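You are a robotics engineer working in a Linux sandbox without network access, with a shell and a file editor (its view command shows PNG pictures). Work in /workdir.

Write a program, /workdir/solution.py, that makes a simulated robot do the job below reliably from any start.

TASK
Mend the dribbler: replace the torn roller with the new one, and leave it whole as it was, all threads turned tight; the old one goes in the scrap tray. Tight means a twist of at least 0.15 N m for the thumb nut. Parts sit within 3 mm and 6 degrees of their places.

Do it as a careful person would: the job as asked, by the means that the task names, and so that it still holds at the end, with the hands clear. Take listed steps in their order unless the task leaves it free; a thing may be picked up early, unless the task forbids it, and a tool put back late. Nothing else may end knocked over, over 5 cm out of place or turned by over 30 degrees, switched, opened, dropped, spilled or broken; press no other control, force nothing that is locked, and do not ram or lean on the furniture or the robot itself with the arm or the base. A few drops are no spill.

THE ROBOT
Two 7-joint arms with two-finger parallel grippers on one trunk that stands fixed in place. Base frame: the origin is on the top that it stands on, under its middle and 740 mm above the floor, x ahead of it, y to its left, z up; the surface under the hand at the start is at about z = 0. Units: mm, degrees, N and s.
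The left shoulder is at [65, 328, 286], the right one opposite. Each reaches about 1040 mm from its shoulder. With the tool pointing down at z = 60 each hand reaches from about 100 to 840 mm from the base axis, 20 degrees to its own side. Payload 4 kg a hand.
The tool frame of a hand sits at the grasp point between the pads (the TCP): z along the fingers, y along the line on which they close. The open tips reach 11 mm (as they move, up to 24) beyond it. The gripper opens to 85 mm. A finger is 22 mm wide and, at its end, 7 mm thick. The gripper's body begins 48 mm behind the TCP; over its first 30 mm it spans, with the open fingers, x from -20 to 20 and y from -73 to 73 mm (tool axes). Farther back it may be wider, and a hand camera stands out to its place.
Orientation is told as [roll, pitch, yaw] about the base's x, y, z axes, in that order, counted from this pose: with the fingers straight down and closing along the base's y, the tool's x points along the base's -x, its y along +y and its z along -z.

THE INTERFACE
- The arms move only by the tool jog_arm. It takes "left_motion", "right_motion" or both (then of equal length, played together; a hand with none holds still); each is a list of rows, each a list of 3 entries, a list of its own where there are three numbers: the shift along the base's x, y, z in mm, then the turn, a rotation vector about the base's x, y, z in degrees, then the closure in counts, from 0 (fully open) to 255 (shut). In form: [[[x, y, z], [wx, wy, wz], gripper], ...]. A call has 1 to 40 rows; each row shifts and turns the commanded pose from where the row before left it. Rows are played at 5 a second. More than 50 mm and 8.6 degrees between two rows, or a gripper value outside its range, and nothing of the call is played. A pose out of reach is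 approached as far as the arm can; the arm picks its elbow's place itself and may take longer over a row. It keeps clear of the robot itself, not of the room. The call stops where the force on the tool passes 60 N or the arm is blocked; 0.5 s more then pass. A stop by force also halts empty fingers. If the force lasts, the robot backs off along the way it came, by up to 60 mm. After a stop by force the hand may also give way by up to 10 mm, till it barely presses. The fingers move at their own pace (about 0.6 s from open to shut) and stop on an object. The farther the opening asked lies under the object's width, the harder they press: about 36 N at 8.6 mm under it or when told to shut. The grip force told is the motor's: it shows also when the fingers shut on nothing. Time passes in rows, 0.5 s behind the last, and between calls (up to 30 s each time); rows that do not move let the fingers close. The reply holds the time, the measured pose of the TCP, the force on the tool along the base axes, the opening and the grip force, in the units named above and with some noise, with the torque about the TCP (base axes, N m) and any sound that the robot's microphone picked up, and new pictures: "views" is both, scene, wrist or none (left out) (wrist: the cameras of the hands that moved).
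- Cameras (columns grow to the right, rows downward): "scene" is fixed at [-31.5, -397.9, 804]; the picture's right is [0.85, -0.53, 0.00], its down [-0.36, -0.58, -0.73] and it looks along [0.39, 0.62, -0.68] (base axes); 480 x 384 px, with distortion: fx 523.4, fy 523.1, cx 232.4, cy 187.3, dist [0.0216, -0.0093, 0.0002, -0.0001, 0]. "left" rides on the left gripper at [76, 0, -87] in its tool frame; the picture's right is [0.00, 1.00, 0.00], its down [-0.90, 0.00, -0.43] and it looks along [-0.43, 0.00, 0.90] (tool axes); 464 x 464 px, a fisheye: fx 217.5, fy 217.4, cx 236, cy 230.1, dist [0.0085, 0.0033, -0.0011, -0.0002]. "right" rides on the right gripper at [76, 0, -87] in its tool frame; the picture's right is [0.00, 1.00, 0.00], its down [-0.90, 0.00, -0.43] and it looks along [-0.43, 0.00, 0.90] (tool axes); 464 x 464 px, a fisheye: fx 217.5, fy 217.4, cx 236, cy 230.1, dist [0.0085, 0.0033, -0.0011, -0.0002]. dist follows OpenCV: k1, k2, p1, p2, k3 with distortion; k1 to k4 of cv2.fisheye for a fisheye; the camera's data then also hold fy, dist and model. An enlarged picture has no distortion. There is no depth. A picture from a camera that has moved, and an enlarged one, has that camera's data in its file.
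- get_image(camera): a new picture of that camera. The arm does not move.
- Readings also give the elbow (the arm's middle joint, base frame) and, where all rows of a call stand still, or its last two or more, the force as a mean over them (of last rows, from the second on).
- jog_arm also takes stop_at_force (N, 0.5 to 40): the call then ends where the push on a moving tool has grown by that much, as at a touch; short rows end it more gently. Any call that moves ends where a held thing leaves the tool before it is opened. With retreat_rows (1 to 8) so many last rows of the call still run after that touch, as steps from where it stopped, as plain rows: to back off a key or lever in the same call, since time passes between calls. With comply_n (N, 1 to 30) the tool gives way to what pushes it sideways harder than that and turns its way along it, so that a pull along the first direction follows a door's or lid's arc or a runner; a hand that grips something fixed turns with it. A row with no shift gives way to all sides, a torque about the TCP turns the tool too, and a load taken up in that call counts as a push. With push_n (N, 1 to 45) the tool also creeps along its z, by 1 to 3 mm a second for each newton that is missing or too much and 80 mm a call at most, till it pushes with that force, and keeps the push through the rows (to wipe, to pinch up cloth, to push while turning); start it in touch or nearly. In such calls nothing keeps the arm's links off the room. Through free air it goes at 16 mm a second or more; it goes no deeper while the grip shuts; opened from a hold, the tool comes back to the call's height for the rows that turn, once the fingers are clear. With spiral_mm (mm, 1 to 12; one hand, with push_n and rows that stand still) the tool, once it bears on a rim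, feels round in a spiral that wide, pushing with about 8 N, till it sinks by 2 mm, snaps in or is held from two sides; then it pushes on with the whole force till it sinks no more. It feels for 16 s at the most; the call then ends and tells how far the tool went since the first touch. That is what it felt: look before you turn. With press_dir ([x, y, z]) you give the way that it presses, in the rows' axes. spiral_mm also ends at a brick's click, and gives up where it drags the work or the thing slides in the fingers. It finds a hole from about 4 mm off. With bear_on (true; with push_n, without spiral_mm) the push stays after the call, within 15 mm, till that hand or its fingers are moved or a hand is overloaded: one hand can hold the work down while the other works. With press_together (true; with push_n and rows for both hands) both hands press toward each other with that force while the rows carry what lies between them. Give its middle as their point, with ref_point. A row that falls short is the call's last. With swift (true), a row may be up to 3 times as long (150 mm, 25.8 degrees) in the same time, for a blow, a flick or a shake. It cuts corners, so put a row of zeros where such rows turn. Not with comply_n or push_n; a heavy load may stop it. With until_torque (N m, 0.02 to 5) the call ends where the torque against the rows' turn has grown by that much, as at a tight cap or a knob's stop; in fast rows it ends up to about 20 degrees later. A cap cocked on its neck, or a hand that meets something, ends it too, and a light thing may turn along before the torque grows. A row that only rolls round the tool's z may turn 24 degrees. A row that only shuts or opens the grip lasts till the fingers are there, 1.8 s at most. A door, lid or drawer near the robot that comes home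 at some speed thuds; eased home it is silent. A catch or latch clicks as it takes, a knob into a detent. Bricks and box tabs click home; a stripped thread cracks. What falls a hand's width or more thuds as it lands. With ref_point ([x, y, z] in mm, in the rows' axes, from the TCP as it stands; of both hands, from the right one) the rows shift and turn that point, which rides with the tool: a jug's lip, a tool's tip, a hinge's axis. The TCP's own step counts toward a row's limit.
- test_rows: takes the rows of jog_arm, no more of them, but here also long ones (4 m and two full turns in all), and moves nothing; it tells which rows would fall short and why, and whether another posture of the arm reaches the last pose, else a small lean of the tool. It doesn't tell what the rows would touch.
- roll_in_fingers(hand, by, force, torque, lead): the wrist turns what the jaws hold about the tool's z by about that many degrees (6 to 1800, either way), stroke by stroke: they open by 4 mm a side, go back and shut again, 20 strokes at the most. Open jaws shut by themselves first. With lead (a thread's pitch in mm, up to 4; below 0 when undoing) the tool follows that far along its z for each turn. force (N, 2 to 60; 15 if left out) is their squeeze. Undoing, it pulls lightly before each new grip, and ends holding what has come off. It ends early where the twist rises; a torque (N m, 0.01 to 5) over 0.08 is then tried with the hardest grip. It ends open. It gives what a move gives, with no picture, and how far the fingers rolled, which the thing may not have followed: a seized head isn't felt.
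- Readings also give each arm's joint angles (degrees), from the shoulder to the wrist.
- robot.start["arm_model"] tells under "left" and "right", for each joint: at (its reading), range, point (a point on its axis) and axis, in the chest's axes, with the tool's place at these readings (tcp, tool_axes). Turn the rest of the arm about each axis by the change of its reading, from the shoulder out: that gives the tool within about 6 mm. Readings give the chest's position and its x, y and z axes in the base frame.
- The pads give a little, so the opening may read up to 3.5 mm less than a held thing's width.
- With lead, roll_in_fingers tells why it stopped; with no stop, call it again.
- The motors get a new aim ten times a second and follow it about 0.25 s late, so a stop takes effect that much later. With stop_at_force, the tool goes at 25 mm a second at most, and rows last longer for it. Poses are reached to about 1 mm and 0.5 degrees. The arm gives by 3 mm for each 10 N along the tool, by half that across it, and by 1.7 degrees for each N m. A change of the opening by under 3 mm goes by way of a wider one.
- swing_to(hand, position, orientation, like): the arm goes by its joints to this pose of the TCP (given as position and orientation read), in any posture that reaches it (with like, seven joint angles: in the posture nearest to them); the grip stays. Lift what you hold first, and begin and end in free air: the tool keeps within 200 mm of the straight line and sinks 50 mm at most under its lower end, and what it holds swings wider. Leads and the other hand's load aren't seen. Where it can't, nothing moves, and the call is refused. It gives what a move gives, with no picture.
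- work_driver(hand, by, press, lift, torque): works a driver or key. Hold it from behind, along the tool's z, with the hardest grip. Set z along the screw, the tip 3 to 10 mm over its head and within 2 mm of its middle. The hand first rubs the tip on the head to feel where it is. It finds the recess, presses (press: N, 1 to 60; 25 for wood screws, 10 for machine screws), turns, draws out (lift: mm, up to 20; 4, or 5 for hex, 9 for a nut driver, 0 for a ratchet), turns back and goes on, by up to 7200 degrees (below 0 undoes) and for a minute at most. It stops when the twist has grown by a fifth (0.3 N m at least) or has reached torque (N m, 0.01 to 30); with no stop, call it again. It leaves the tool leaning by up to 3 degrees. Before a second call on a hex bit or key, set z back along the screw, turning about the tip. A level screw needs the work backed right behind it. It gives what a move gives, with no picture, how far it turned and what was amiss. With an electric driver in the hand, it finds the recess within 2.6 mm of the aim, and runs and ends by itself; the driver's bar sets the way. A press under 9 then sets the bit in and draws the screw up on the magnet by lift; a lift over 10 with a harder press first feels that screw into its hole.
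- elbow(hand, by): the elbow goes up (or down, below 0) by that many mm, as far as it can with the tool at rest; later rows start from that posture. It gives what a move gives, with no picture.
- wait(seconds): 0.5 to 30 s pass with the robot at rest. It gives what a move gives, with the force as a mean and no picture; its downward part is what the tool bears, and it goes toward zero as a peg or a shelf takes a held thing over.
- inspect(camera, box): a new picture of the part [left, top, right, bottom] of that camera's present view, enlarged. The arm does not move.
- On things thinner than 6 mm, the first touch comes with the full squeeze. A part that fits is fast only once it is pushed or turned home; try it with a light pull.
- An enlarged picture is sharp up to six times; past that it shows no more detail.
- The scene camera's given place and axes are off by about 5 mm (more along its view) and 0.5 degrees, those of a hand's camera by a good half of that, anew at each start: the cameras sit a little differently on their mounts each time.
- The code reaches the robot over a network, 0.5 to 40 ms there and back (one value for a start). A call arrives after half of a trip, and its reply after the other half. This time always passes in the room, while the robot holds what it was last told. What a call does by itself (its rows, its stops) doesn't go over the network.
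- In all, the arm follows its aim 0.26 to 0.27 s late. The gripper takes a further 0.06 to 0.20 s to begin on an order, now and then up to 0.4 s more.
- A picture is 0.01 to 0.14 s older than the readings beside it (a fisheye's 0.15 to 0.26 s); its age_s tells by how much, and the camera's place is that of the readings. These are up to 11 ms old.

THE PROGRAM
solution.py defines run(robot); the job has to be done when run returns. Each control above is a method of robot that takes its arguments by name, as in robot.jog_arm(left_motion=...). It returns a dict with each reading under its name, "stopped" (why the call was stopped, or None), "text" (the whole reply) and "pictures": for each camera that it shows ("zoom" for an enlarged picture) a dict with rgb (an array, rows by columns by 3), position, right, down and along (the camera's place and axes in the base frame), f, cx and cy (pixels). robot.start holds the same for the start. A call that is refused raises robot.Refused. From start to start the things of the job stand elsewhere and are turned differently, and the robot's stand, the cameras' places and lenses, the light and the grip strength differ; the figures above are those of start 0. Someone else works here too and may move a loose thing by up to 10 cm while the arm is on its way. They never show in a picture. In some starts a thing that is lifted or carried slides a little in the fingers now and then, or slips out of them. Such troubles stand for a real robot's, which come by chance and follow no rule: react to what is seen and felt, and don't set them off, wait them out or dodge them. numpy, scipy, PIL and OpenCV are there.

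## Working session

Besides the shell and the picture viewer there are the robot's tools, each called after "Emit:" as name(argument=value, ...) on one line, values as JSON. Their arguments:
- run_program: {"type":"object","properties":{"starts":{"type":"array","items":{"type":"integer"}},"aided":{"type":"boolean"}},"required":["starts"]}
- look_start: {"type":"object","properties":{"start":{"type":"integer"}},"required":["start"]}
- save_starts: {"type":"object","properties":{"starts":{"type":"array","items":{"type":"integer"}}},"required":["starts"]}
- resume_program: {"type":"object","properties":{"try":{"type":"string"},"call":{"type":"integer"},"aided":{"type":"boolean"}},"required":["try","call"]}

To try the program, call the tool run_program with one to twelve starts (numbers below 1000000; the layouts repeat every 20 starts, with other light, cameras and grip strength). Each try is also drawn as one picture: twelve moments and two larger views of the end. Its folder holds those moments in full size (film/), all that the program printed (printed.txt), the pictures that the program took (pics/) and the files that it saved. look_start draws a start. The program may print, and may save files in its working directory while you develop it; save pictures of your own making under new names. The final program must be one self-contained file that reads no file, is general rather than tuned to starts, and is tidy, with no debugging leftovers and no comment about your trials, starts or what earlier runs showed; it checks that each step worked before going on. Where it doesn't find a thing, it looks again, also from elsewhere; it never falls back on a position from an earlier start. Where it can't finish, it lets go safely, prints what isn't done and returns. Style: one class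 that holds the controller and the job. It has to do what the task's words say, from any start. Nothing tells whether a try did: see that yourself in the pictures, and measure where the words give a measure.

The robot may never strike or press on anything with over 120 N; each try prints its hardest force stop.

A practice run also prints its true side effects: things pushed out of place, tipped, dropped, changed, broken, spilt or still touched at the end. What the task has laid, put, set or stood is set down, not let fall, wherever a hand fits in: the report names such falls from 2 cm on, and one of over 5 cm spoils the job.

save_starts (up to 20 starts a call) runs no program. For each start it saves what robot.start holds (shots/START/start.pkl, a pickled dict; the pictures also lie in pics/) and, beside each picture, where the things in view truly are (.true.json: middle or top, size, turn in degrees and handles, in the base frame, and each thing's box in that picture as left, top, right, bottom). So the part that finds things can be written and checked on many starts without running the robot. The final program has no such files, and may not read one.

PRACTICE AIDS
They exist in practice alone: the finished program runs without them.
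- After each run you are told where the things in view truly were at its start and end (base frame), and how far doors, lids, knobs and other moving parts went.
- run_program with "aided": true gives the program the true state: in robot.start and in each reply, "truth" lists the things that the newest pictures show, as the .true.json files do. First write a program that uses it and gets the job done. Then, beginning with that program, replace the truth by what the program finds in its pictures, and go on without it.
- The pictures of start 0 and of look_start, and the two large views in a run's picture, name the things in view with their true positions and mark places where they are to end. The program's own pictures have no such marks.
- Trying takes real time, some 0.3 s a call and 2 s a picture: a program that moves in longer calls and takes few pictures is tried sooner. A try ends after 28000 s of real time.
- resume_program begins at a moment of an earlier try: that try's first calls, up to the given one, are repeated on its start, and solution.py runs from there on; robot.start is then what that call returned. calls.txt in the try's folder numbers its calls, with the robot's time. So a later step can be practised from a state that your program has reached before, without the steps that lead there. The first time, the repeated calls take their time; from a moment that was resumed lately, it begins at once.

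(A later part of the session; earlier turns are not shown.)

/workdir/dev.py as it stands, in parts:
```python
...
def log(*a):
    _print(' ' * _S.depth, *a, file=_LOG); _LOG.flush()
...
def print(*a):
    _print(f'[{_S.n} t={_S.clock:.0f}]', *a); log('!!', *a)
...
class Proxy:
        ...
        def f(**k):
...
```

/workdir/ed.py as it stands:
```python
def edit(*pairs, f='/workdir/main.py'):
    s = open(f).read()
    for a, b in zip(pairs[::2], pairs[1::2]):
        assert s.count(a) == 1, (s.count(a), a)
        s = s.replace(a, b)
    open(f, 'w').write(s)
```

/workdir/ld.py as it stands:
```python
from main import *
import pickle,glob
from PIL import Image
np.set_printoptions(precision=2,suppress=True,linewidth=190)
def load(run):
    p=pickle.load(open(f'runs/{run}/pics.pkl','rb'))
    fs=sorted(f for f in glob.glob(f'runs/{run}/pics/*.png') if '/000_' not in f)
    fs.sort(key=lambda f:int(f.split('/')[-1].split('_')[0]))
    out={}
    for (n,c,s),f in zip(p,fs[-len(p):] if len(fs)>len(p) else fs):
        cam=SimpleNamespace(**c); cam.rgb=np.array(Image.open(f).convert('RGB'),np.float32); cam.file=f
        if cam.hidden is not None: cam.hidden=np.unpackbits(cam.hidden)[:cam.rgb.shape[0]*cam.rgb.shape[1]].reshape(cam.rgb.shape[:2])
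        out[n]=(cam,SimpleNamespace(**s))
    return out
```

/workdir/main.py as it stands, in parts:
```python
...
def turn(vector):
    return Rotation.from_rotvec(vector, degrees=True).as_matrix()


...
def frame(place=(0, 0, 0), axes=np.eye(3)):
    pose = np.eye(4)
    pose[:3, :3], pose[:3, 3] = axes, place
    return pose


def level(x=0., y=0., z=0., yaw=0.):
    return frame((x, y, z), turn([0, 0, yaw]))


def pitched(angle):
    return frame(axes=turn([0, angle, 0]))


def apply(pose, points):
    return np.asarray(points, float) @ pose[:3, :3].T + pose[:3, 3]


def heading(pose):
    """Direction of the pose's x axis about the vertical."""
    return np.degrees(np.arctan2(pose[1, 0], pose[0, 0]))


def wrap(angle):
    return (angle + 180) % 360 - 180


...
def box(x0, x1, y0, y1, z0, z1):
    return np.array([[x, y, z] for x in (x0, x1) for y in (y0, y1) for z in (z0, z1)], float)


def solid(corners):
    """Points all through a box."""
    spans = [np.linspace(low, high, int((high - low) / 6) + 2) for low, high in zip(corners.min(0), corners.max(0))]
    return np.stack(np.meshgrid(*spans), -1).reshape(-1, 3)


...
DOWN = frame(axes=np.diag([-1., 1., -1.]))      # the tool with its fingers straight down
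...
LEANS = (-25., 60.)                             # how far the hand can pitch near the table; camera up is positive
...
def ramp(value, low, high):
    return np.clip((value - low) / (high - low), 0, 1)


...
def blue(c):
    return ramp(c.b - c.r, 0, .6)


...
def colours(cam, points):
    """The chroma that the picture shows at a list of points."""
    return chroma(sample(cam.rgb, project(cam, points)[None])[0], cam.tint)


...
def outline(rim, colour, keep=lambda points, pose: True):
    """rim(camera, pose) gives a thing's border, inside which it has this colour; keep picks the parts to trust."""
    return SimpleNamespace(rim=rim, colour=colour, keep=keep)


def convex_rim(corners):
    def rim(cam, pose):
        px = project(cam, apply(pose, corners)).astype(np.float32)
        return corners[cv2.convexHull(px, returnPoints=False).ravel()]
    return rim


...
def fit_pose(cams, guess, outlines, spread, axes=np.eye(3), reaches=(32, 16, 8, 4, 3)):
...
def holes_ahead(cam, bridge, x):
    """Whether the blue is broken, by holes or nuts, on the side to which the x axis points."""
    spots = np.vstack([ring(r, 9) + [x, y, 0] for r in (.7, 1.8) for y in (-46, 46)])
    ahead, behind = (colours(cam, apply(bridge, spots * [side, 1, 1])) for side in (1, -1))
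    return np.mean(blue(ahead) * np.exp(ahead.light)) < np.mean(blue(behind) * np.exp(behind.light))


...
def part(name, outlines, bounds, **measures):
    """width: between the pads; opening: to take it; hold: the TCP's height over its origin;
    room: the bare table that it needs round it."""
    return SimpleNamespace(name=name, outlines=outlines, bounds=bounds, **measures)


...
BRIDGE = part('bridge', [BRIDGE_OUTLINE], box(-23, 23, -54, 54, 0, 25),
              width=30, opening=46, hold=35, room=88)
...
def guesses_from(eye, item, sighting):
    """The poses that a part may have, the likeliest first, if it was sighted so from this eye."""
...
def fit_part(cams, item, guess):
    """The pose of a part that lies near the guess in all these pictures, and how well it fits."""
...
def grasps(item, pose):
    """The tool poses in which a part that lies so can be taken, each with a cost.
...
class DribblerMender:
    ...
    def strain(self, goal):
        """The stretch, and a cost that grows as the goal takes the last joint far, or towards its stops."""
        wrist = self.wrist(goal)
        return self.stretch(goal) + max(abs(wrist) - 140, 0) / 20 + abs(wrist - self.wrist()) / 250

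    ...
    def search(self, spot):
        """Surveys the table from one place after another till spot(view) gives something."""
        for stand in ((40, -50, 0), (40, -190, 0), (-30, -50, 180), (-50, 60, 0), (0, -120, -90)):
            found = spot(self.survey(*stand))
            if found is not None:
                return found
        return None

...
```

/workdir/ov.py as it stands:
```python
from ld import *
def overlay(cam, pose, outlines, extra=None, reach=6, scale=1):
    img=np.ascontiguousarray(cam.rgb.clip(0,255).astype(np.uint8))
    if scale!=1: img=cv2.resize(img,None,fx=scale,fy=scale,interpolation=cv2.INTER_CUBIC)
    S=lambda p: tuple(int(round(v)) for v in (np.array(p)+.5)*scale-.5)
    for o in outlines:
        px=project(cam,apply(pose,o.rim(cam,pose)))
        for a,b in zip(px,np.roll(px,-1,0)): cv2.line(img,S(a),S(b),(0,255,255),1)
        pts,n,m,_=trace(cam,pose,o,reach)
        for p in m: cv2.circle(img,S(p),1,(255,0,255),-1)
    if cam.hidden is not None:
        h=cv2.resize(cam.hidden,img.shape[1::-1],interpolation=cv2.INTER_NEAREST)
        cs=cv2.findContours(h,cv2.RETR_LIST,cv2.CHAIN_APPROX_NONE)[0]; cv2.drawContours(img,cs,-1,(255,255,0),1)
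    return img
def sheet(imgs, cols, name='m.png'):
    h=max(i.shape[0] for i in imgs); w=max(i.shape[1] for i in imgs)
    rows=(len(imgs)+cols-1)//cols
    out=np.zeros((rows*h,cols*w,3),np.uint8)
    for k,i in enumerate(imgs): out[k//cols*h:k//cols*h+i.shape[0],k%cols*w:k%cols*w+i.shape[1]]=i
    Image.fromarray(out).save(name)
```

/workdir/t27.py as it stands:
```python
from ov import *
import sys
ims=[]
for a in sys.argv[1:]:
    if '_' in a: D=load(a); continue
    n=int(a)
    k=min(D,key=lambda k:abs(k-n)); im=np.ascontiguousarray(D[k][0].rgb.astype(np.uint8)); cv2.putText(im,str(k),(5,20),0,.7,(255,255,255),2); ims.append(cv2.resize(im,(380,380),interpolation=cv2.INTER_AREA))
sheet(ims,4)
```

View /workdir/m.png

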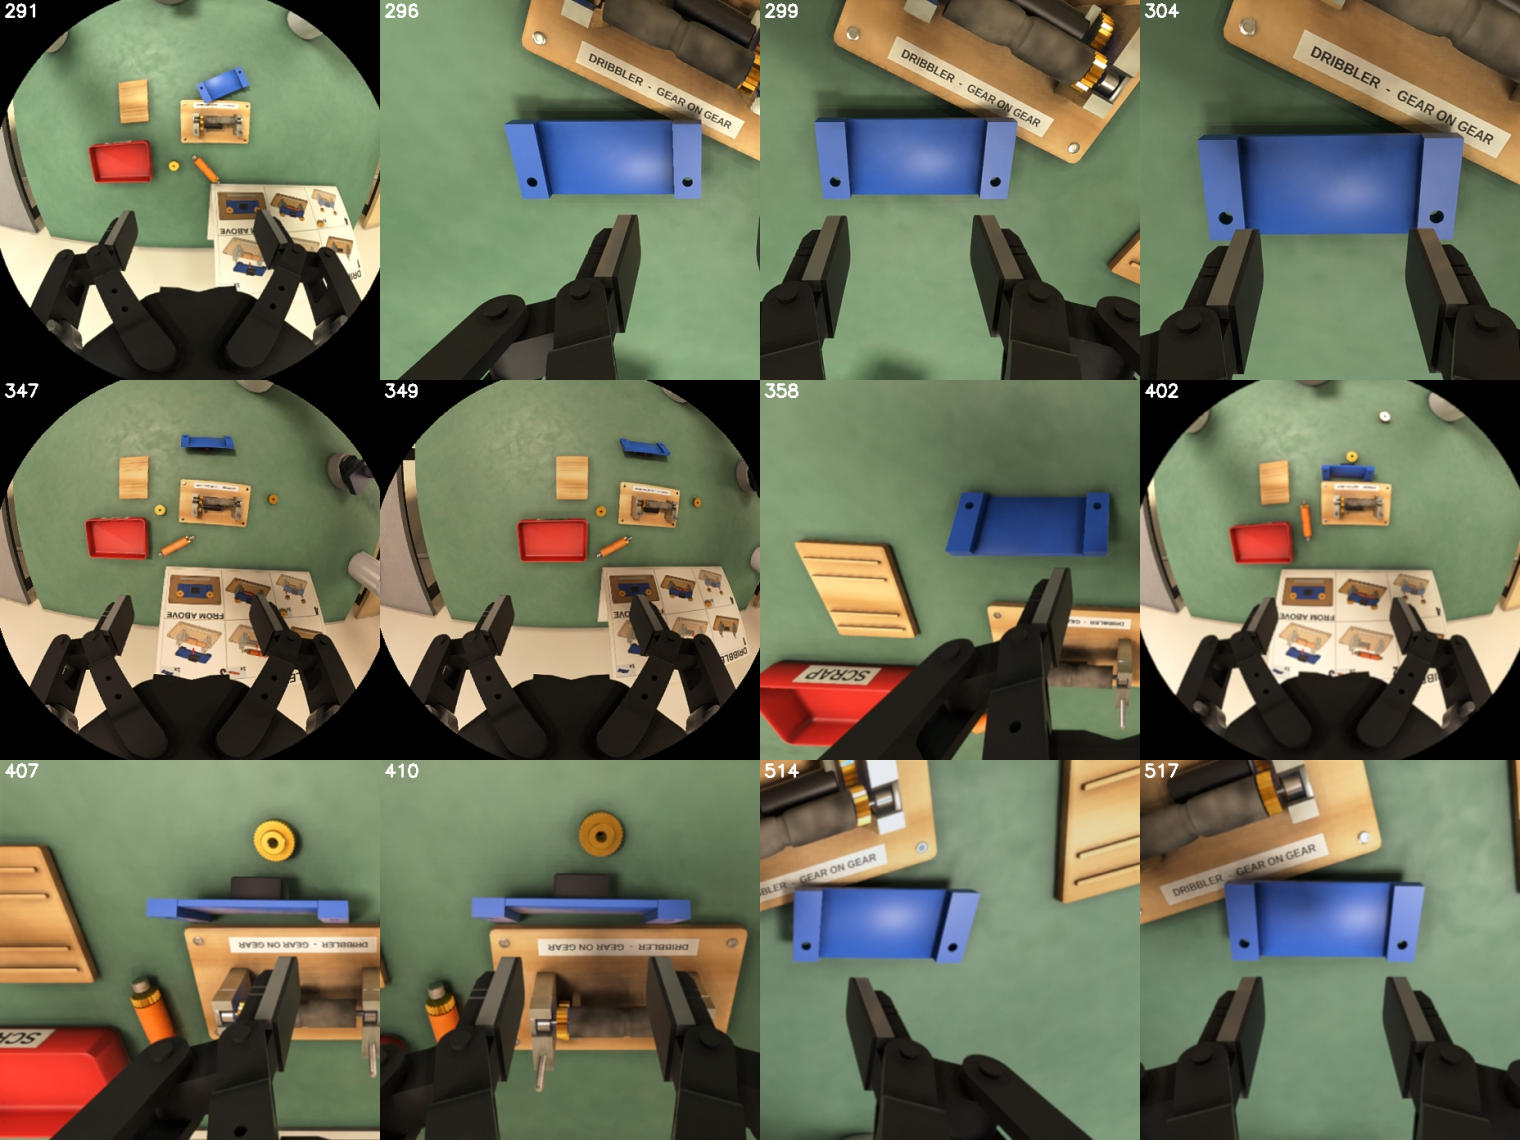

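```bash
cd /workdir && cat > e13.py <<'E'
from ed import edit
edit(
'''    half = np.arccos(9 / np.hypot(eye[1], eye[2]))''',
'''    half = np.arccos(9 / max(np.hypot(eye[1], eye[2]), 10))''',

'''def clear_on_nut(points, pose):''',
'''def bridge_rim(cam, pose):
    """The border of the bridge's deck and, if it is seen from below, of its feet."""
    from_below = apply(inv(pose), cam.pose[:3, 3])[2] < 9
    return convex_rim(box(-22.9, 22.9, -53.9, 53.9, 0 if from_below else 6, 9))(cam, pose)


def solid_on_bridge(points, pose):
    y, z = abs(points[:, 1]), points[:, 2]
    return (z > 8.9) | np.where(z < 5.9, y > 38, y < 32)


def clear_on_nut(points, pose):''',
'''BRIDGE_OUTLINE = outline(convex_rim(box(-22.9, 22.9, -53.9, 53.9, 6, 9)), blue,
                         lambda p, _: (p[:, 2] > 8.9) | (abs(p[:, 1]) < 32))
''','''BRIDGE_OUTLINE = outline(bridge_rim, blue, solid_on_bridge)
''',

'''# ---------------------------------------------------------------- the table from above
''','''def block_share(cams, bridge):
    """How much black the pictures show where the bridge's block should be."""
    block = apply(bridge, solid(box(-7, 7, -10, 10, 14, 22)))
    return np.mean([black(colours(cam, block)) for cam in cams])


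# ---------------------------------------------------------------- the table from above
''',
'''def dark(c):''', '''def black(c):
    return ramp(c.light, 4.9, 4.6) * ramp(c.r, -.05, .1) * ramp(c.b - c.r, .5, .3)


def dark(c):''',
'''              width=30, opening=46, hold=35, room=88)
''','''              width=30, opening=46, hold=35, room=88)
UPTURNED_BRIDGE = part('bridge', BRIDGE.outlines, BRIDGE.bounds, width=46, opening=56, hold=-8, room=88)
BRIDGE_REVERSED = level(z=12) @ pitched(180)        # the same deck with the block on its other side
''',
'''(88, 145), (36, 72))]''', '''(88, 145), (12, 72))]''',
'''    return poses + [pose @ slope for pose in poses[1:4:2] for slope in slopes]''',
'''    on_edge = [poses[1] @ pitched(angle) for angle in (125, -125) if item is BRIDGE]
    return poses + on_edge + [pose @ slope for pose in poses[1:4:2] for slope in slopes]''',
'''    if item is BRIDGE and not holes_ahead(cams[-1], pose, 12):
''','''    if item is BRIDGE and not shows_block(cams, pose):
        pose, quality = fit_pose(cams, pose @ BRIDGE_REVERSED, item.outlines, spread)
        quality *= shows_block(cams, pose)
    if item is BRIDGE and not holes_ahead(cams[-1], pose, 12):
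''',
'''def block_share(cams, bridge):
    """How much black the pictures show where the bridge's block should be."""
    block = apply(bridge, solid(box(-7, 7, -10, 10, 14, 22)))
    return np.mean([black(colours(cam, block)) for cam in cams])
''','''def shows_block(cams, bridge):
    """Whether the pictures are black where the bridge's block should be, or blue where its deck hides it."""
    block, agreement = solid(box(-7, 7, -10, 10, 14, 22)), []
    for cam in cams:
        eye = apply(inv(bridge), cam.pose[:3, 3])
        crossing = block[:, 0] + (eye[0] - block[:, 0]) * (block[:, 2] - 9) / np.maximum(block[:, 2] - eye[2], 1)
        c = colours(cam, apply(bridge, block))
        agreement.append(np.where((eye[2] < 9) & (abs(crossing) < 23), blue(c), black(c)))
    return np.mean(agreement) > .5
''',
'''    A nut that has toppled is taken with the hand leaning back, so that leaning forward rights it.
    """
    if item is BRIDGE:
''','''    A nut that has toppled is taken with the hand leaning back, so that leaning forward rights it.
    So is a bridge that stands on its edge; one that lies on its back is first set on its edge.
    """
    if item is UPTURNED_BRIDGE:
        return [(abs(shift) / 5, pose @ level(0, shift, item.hold, yaw)) for shift in (0, 20, -20) for yaw in (90, -90)]
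    if item is BRIDGE and pose[2, 2] < abs(pose[2, 0]):
        beside = pose @ level(z=21.5) @ pitched(90 * np.sign(pose[2, 0]))
        return [(0, beside @ level(z=18, yaw=yaw) @ DOWN) for yaw in (0, 180)]
    if item is BRIDGE:
''',
'''                plans.append((cost + (0 if seat is None else self.strain(seat @ inv(pose) @ grasp)), grasp, opening))
''','''                if seat is not None and grasp[:3, 2] @ pose[:3, 2] < -.8:
                    cost += self.strain(seat @ inv(pose) @ grasp)
                plans.append((cost, grasp, opening))
''',
'''        self.false_leads.pop()
        first =''','''        self.false_leads.pop()
        if item is BRIDGE and pose[2, 2] < -abs(pose[2, 0]):
            item = UPTURNED_BRIDGE
        first =''',
'''        tool = inv(self.held)
        lean = wrap(np.degrees(np.arctan2(tool[2, 0], -tool[2, 2])) - 90) + 90
        tool = frame(axes=turn((np.clip(lean, *LEANS) - lean) * tool[:3, 1])) @ tool
''','''        tool = inv(self.held)
        if self.load is UPTURNED_BRIDGE:
            tool = pitched(132) @ tool
        else:
            lean = wrap(np.degrees(np.arctan2(tool[2, 0], -tool[2, 2])) - 90) + 90
            tool = frame(axes=turn((np.clip(lean, *LEANS) - lean) * tool[:3, 1])) @ tool
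''',
)
E
python3 e13.py && cat > t30.py <<'E'
from ov import *
import re,sys,time
from multiprocessing import Pool
def work(run):
    out=[]
    try: D=load(run)
    except Exception: return out
    L=open(f'runs/{run}/log.txt').read().split('\n'); seen=set()
    for i,l in enumerate(L):
        m=re.match(r'\s*> pick_up bridge \[(.*?)\] \[(.*?)\]',l)
        if not m: continue
        ns=[]
        for x in L[i+1:i+200]:
            k=re.search(r'#(\d+) inspect',x)
            if k: ns.append(int(k[1]))
            if len(ns)==2 or 'Trying' in x: break
        if len(ns)<2 or ns[1] not in D: continue
        p=np.array(m[1].split(),float); yaw=float(m[2].split()[2])
        eye=D[max(k for k in D if k<ns[0] and D[k][0].dist is not None)][0].pose[:3,3]
        cams=[D[n][0] for n in ns]; tr=[t for t in D[ns[1]][1].truth if 'bridge' in t['name']]
        if not tr: continue
        key=(tuple(tr[0]['centre']),round(heading(D[ns[1]][1].tool)/20))
        if key in seen: continue
        seen.add(key); fits=[]; t=time.time()
        for g in guesses_from(eye,BRIDGE,level(*p,yaw)):
            fits.append(fit_part(cams,BRIDGE,g))
            if fits[-1][1]>.85: break
        pose,q=max(fits,key=lambda f:f[1])
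        blk=np.mean([black(colours(c,apply(pose,solid(box(-7,7,-10,10,14,22))))) for c in cams])
        out.append((run,ns[1],tr[0]['tilt'],np.degrees(np.arccos(pose[2,2])),apply(pose,[0,0,12.5])-tr[0]['centre'],q,blk,len(fits),time.time()-t))
    return out
runs=[f.split('/')[1] for f in sorted(glob.glob('runs/0[12]*/pics.pkl')) if f[5:8]>='015']
R=sum(Pool(4).map(work,runs),[])
ok=[r for r in R if r[2]<5 and r[3]<5 and norm(r[4])<4 and r[5]>.7]
print(len(R),len(ok),'min black',min(r[6] for r in ok))
for r in R:
    if not any(r is o for o in ok): print(r[0],r[1],'true',r[2],'got',round(r[3]),r[4],'q',round(r[5],2),'blk',round(r[6],2),r[7],round(r[8],1))
E
python3 t30.py; python3 - <<'E'
from main import *
np.set_printoptions(precision=2,suppress=True)
for a in (125,-125):
    pose=level(z=20)@pitched(a)
    for c,g in grasps(BRIDGE,pose): print(a,g[:3,3],g[:3,2],g[:3,0], 'in bridge', (inv(pose)@g)[:3,3])
for c,g in grasps(UPTURNED_BRIDGE,level(z=25)@pitched(180))[:2]: print(g[:3,3],g[:3,2],g[:3,1])
E
```

```text
131 101 min black 0.96185935
018_start1 238 true 7 got 7 [ 0.06 -0.54  0.89] q 1.0 blk 1.0 1 0.4
019_start12 244 true 14 got 15 [ 0.04 -0.    1.01] q 0.99 blk 1.0 1 0.5
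019_start13 205 true 13 got 12 [ 0.46 -0.06  0.73] q 0.88 blk 1.0 1 0.9
019_start17 207 true 11 got 10 [ 0.49 -0.38  1.22] q 0.87 blk 1.0 1 0.4
019_start5 138 true 130 got 131 [-0.21 -0.38  0.56] q 1.0 blk 0.0 1 0.9
020_start4 235 true 50 got 50 [0.79 0.19 2.07] q 0.83 blk 1.0 15 8.1
020_start7 238 true 28 got 28 [-0.06  0.61  1.22] q 0.76 blk 1.0 15 7.6
024_start0 299 true 180 got 180 [-0.24 -0.55  0.05] q 0.93 blk 0.0 1 0.9
024_start0 319 true 180 got 179 [-0.25 -0.18 -0.07] q 0.97 blk 0.0 1 0.9
024_start1 284 true 30 got 151 [  2.58   7.01 -14.9 ] q 0.82 blk 0.27 15 8.7
024_start1 307 true 11 got 11 [-0.39 -0.03  1.02] q 0.86 blk 1.0 1 0.5
024_start10 319 true 180 got 179 [ 0.18 -0.02  0.33] q 0.93 blk 0.0 1 1.3
024_start10 339 true 180 got 180 [ 0.19 -0.07  0.15] q 0.98 blk 0.0 1 0.8
024_start11 578 true 12 got 12 [-0.05 -0.21  1.34] q 0.97 blk 1.0 1 0.5
024_start12 333 true 13 got 13 [ 0.35 -0.62  1.41] q 1.0 blk 1.0 1 0.4
024_start12 361 true 130 got 131 [3.62 1.13 1.25] q 0.97 blk 0.0 1 0.5
024_start12 390 true 130 got 131 [-3.28 -1.78  1.46] q 1.0 blk 0.48 1 0.4
024_start13 309 true 16 got 15 [0.98 0.63 1.9 ] q 0.84 blk 1.0 15 3.9
024_start16 410 true 120 got 118 [-1.67  0.25  0.87] q 0.94 blk 1.0 6 1.9
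024_start16 424 true 120 got 122 [0.29 0.11 1.07] q 0.99 blk 0.0 4 1.4
024_start16 461 true 120 got 118 [-2.05  0.35  0.64] q 0.91 blk 1.0 3 1.0
024_start17 223 true 12 got 12 [ 0.35 -0.02  0.5 ] q 0.91 blk 1.0 3 1.4
024_start17 272 true 15 got 16 [-0.24 -0.3   0.68] q 0.88 blk 1.0 1 0.3
024_start2 495 true 5 got 5 [ 0.45 -0.15  0.7 ] q 1.0 blk 1.0 1 0.4
024_start2 517 true 180 got 180 [0.29 0.09 0.51] q 0.92 blk 0.0 1 0.7
024_start2 536 true 180 got 179 [-0.03 -0.18  0.31] q 1.0 blk 0.0 1 0.8
024_start4 303 true 11 got 11 [0.07 0.28 1.31] q 0.88 blk 1.0 1 0.6
024_start5 275 true 17 got 17 [ 0.87 -0.24  0.87] q 1.0 blk 1.0 1 0.9
024_start6 319 true 6 got 5 [ 0.39 -0.34  0.69] q 1.0 blk 1.0 1 0.3
024_start6 341 true 33 got 33 [0.37 0.4  1.3 ] q 0.88 blk 1.0 3 0.9
125 [27.94  0.   22.41] [-0.57  0.   -0.82] [-0.82  0.    0.57] in bridge [-18.    0.   21.5]
125 [27.94  0.   22.41] [-0.57  0.   -0.82] [ 0.82 -0.   -0.57] in bridge [-18.    0.   21.5]
-125 [-27.94   0.    22.41] [ 0.57  0.   -0.82] [-0.82  0.   -0.57] in bridge [18.   0.  21.5]
-125 [-27.94   0.    22.41] [ 0.57  0.   -0.82] [ 0.82 -0.    0.57] in bridge [18.   0.  21.5]
[-0.  0. 33.] [ 0.  0. -1.] [1. 0. 0.]
[-0.  0. 33.] [ 0.  0. -1.] [-1.  0. -0.]
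```

```bash
cd /workdir && cat > e14.py <<'E'
from ed import edit
edit(
'''def shows_block(cams, bridge):
    """Whether the pictures are black where the bridge's block should be, or blue where its deck hides it."""''',
'''def block_shown(cams, bridge):
    """How far the pictures are black where the bridge's block should be, or blue where its deck hides it."""''',
'''    return np.mean(agreement) > .5
''','''    return np.mean(agreement)
''',
'''    if item is BRIDGE and not shows_block(cams, pose):
        pose, quality = fit_pose(cams, pose @ BRIDGE_REVERSED, item.outlines, spread)
        quality *= shows_block(cams, pose)
    if item is BRIDGE and not holes_ahead(cams[-1], pose, 12):
        pose = pose @ level(yaw=180)
''','''    if item is BRIDGE:
        if block_shown(cams, pose) < .5:
            pose, quality = fit_pose(cams, pose @ BRIDGE_REVERSED, item.outlines, spread)
        quality *= min(block_shown(cams, pose) + .1, 1)
        if not holes_ahead(cams[-1], pose, 12):
            pose = pose @ level(yaw=180)
''',
'''        return [(0, beside @ level(z=18, yaw=yaw) @ DOWN) for yaw in (0, 180)]''',
'''        return [(rise, beside @ level(z=21 + rise, yaw=yaw) @ DOWN) for rise in (0, 2, 4) for yaw in (0, 180)]''')
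E
python3 e14.py; python3 t30.py | awk 'NR==1 || $4>25'; python3 t27.py 024_start1 342 349 352 356 024_start13 344 350 353 024_start10 643 650 024_start2 216 220 224;  grep -v ' fit \[' runs/024_start1/log.txt | awk '/#335 /{f=1} /#400 /{exit} f' | grep -A3 'locate\|> take' | grep -v 'inspect\|^--' | sed -e 's/M \[.*\] w/w/' | cut -c1-170 | head -30
```

```text
131 101 min black 0.96185935
019_start5 138 true 130 got 131 [-0.21 -0.38  0.56] q 1.0 blk 0.0 1 1.1
020_start4 235 true 50 got 50 [0.79 0.19 2.07] q 0.83 blk 1.0 15 8.2
020_start7 238 true 28 got 28 [-0.06  0.61  1.22] q 0.76 blk 1.0 15 8.3
024_start0 299 true 180 got 180 [-0.24 -0.55  0.05] q 0.93 blk 0.0 1 0.6
024_start0 319 true 180 got 179 [-0.25 -0.18 -0.07] q 0.97 blk 0.0 1 0.7
024_start1 284 true 30 got 30 [-0.12 -1.22 -0.05] q 0.82 blk 1.0 15 4.5
024_start10 319 true 180 got 179 [ 0.18 -0.02  0.33] q 0.93 blk 0.0 1 0.7
024_start10 339 true 180 got 180 [ 0.19 -0.07  0.15] q 0.98 blk 0.0 1 0.5
024_start12 361 true 130 got 131 [3.62 1.13 1.25] q 0.97 blk 0.0 1 0.4
024_start12 390 true 130 got 131 [-3.28 -1.78  1.46] q 1.0 blk 0.48 1 0.5
024_start16 410 true 120 got 118 [-1.67  0.25  0.87] q 0.94 blk 1.0 6 1.8
024_start16 424 true 120 got 122 [0.29 0.11 1.07] q 0.99 blk 0.0 4 1.4
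024_start16 461 true 120 got 118 [-2.05  0.35  0.64] q 0.91 blk 1.0 3 0.9
024_start2 517 true 180 got 180 [0.29 0.09 0.51] q 0.92 blk 0.0 1 0.5
024_start2 536 true 180 got 179 [-0.03 -0.18  0.31] q 1.0 blk 0.0 1 0.5
024_start6 341 true 33 got 33 [0.37 0.4  1.3 ] q 0.88 blk 1.0 3 1.4
   > locate torn roller . [464.21 160.39 106.53] [ 26.     0.   -97.13]
    #340 594 14r  [416.0, 167.3, 114.0] [26.2, 0.2, -97.4] F [-0.1, 0.6, -0.3] w 31.8 j7 -4.8 ez 572 
    #341 595 2r  [415.2, 166.4, 114.6] [26.2, 0.2, -97.3] F [0.3, 1.2, -0.4] w 31.8 j7 -4.9 ez 579 
    #342 596 2r  [415.3, 166.5, 114.5] [26.2, 0.2, -97.3] F [0.28, -0.29, -0.11] w 31.8 j7 -4.9 ez 579 
   > locate torn roller . [417.1   83.75 106.  ] [  0.     0.   -84.29]
    #353 615 12r  [361.8, 78.6, 114.8] [-0.1, 0.0, -84.4] F [0.1, 0.2, -0.4] w 32.3 j7 31.8 ez 610 
    #354 616 2r  [362.0, 78.5, 114.9] [-0.1, 0.0, -84.3] F [0.08, -0.14, -0.02] w 32.3 j7 31.8 ez 610 
   > take torn roller [421.84  48.86   8.7 ] [  0.     0.69 -83.55] [424.45  25.78  27.92] [  0.     0.69 -83.55]
    #366 628 9r {'stop_at_force': 4} [424.3, 25.0, 32.5] [-0.2, 0.6, -83.7] F [0.2, 0.4, 1.1] w 26.7 j7 39.7 ez 572 stopped in row 9 (right hand): the force on the tool c
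    #367 628 1r  [424.6, 25.2, 32.4] [-0.1, 0.6, -83.7] F [0.12, -0.04, 0.6] w 26.4 j7 39.6 ez 572 
    #368 629 2r  [425.0, 24.2, 63.0] [0.0, 0.7, -83.7] F [-0.2, -0.5, -0.2] w 26.4 j7 40.3 ez 588 
   > locate torn roller . [418.22  83.97 108.31] [ 8.    0.   95.71]
    #374 646 35r  [362.5, 78.6, 115.2] [8.3, -0.1, 95.8] F [0.4, 0.5, -0.2] w 32.1 j7 -119.9 ez 598 
    #375 647 2r  [362.6, 78.7, 115.4] [8.2, -0.1, 95.9] F [-0.24, 0.04, -0.24] w 32.1 j7 -119.9 ez 598 
   > take torn roller [421.65  48.91   9.42] [  0.     0.86 -83.48] [424.29  25.81  26.08] [ 0.   -0.86 96.52]
    #387 660 9r {'stop_at_force': 4} [424.8, 24.8, 32.5] [0.3, -0.8, 96.6] F [-0.9, -1.1, 1.3] w 26.1 j7 -110.2 ez 574 stopped in row 9 (right hand): the force on the too
    #388 660 1r  [423.6, 24.6, 32.8] [0.2, -0.8, 96.6] F [0.27, -0.17, 0.82] w 26.1 j7 -110.3 ez 574 
    #389 661 2r  [424.7, 24.7, 61.8] [0.2, -0.8, 96.7] F [-0.5, 1.1, -0.4] w 26.1 j7 -111.2 ez 587 
   > locate torn roller . [459.21 160.15 106.53] [-26.   0.  90.]
    #395 677 13r  [410.9, 161.3, 115.1] [-26.1, -0.2, 90.2] F [0.4, 0.1, -0.6] w 32.1 j7 161.4 ez 551 
    #396 678 2r  [409.1, 161.2, 116.4] [-26.1, -0.2, 90.1] F [-0.5, -0.7, 0.1] w 32.1 j7 161.2 ez 552 
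    #397 679 2r  [409.1, 161.1, 116.2] [-26.1, -0.2, 90.1] F [0.29, -0.03, -0.01] w 32.1 j7 161.2 ez 552 
```

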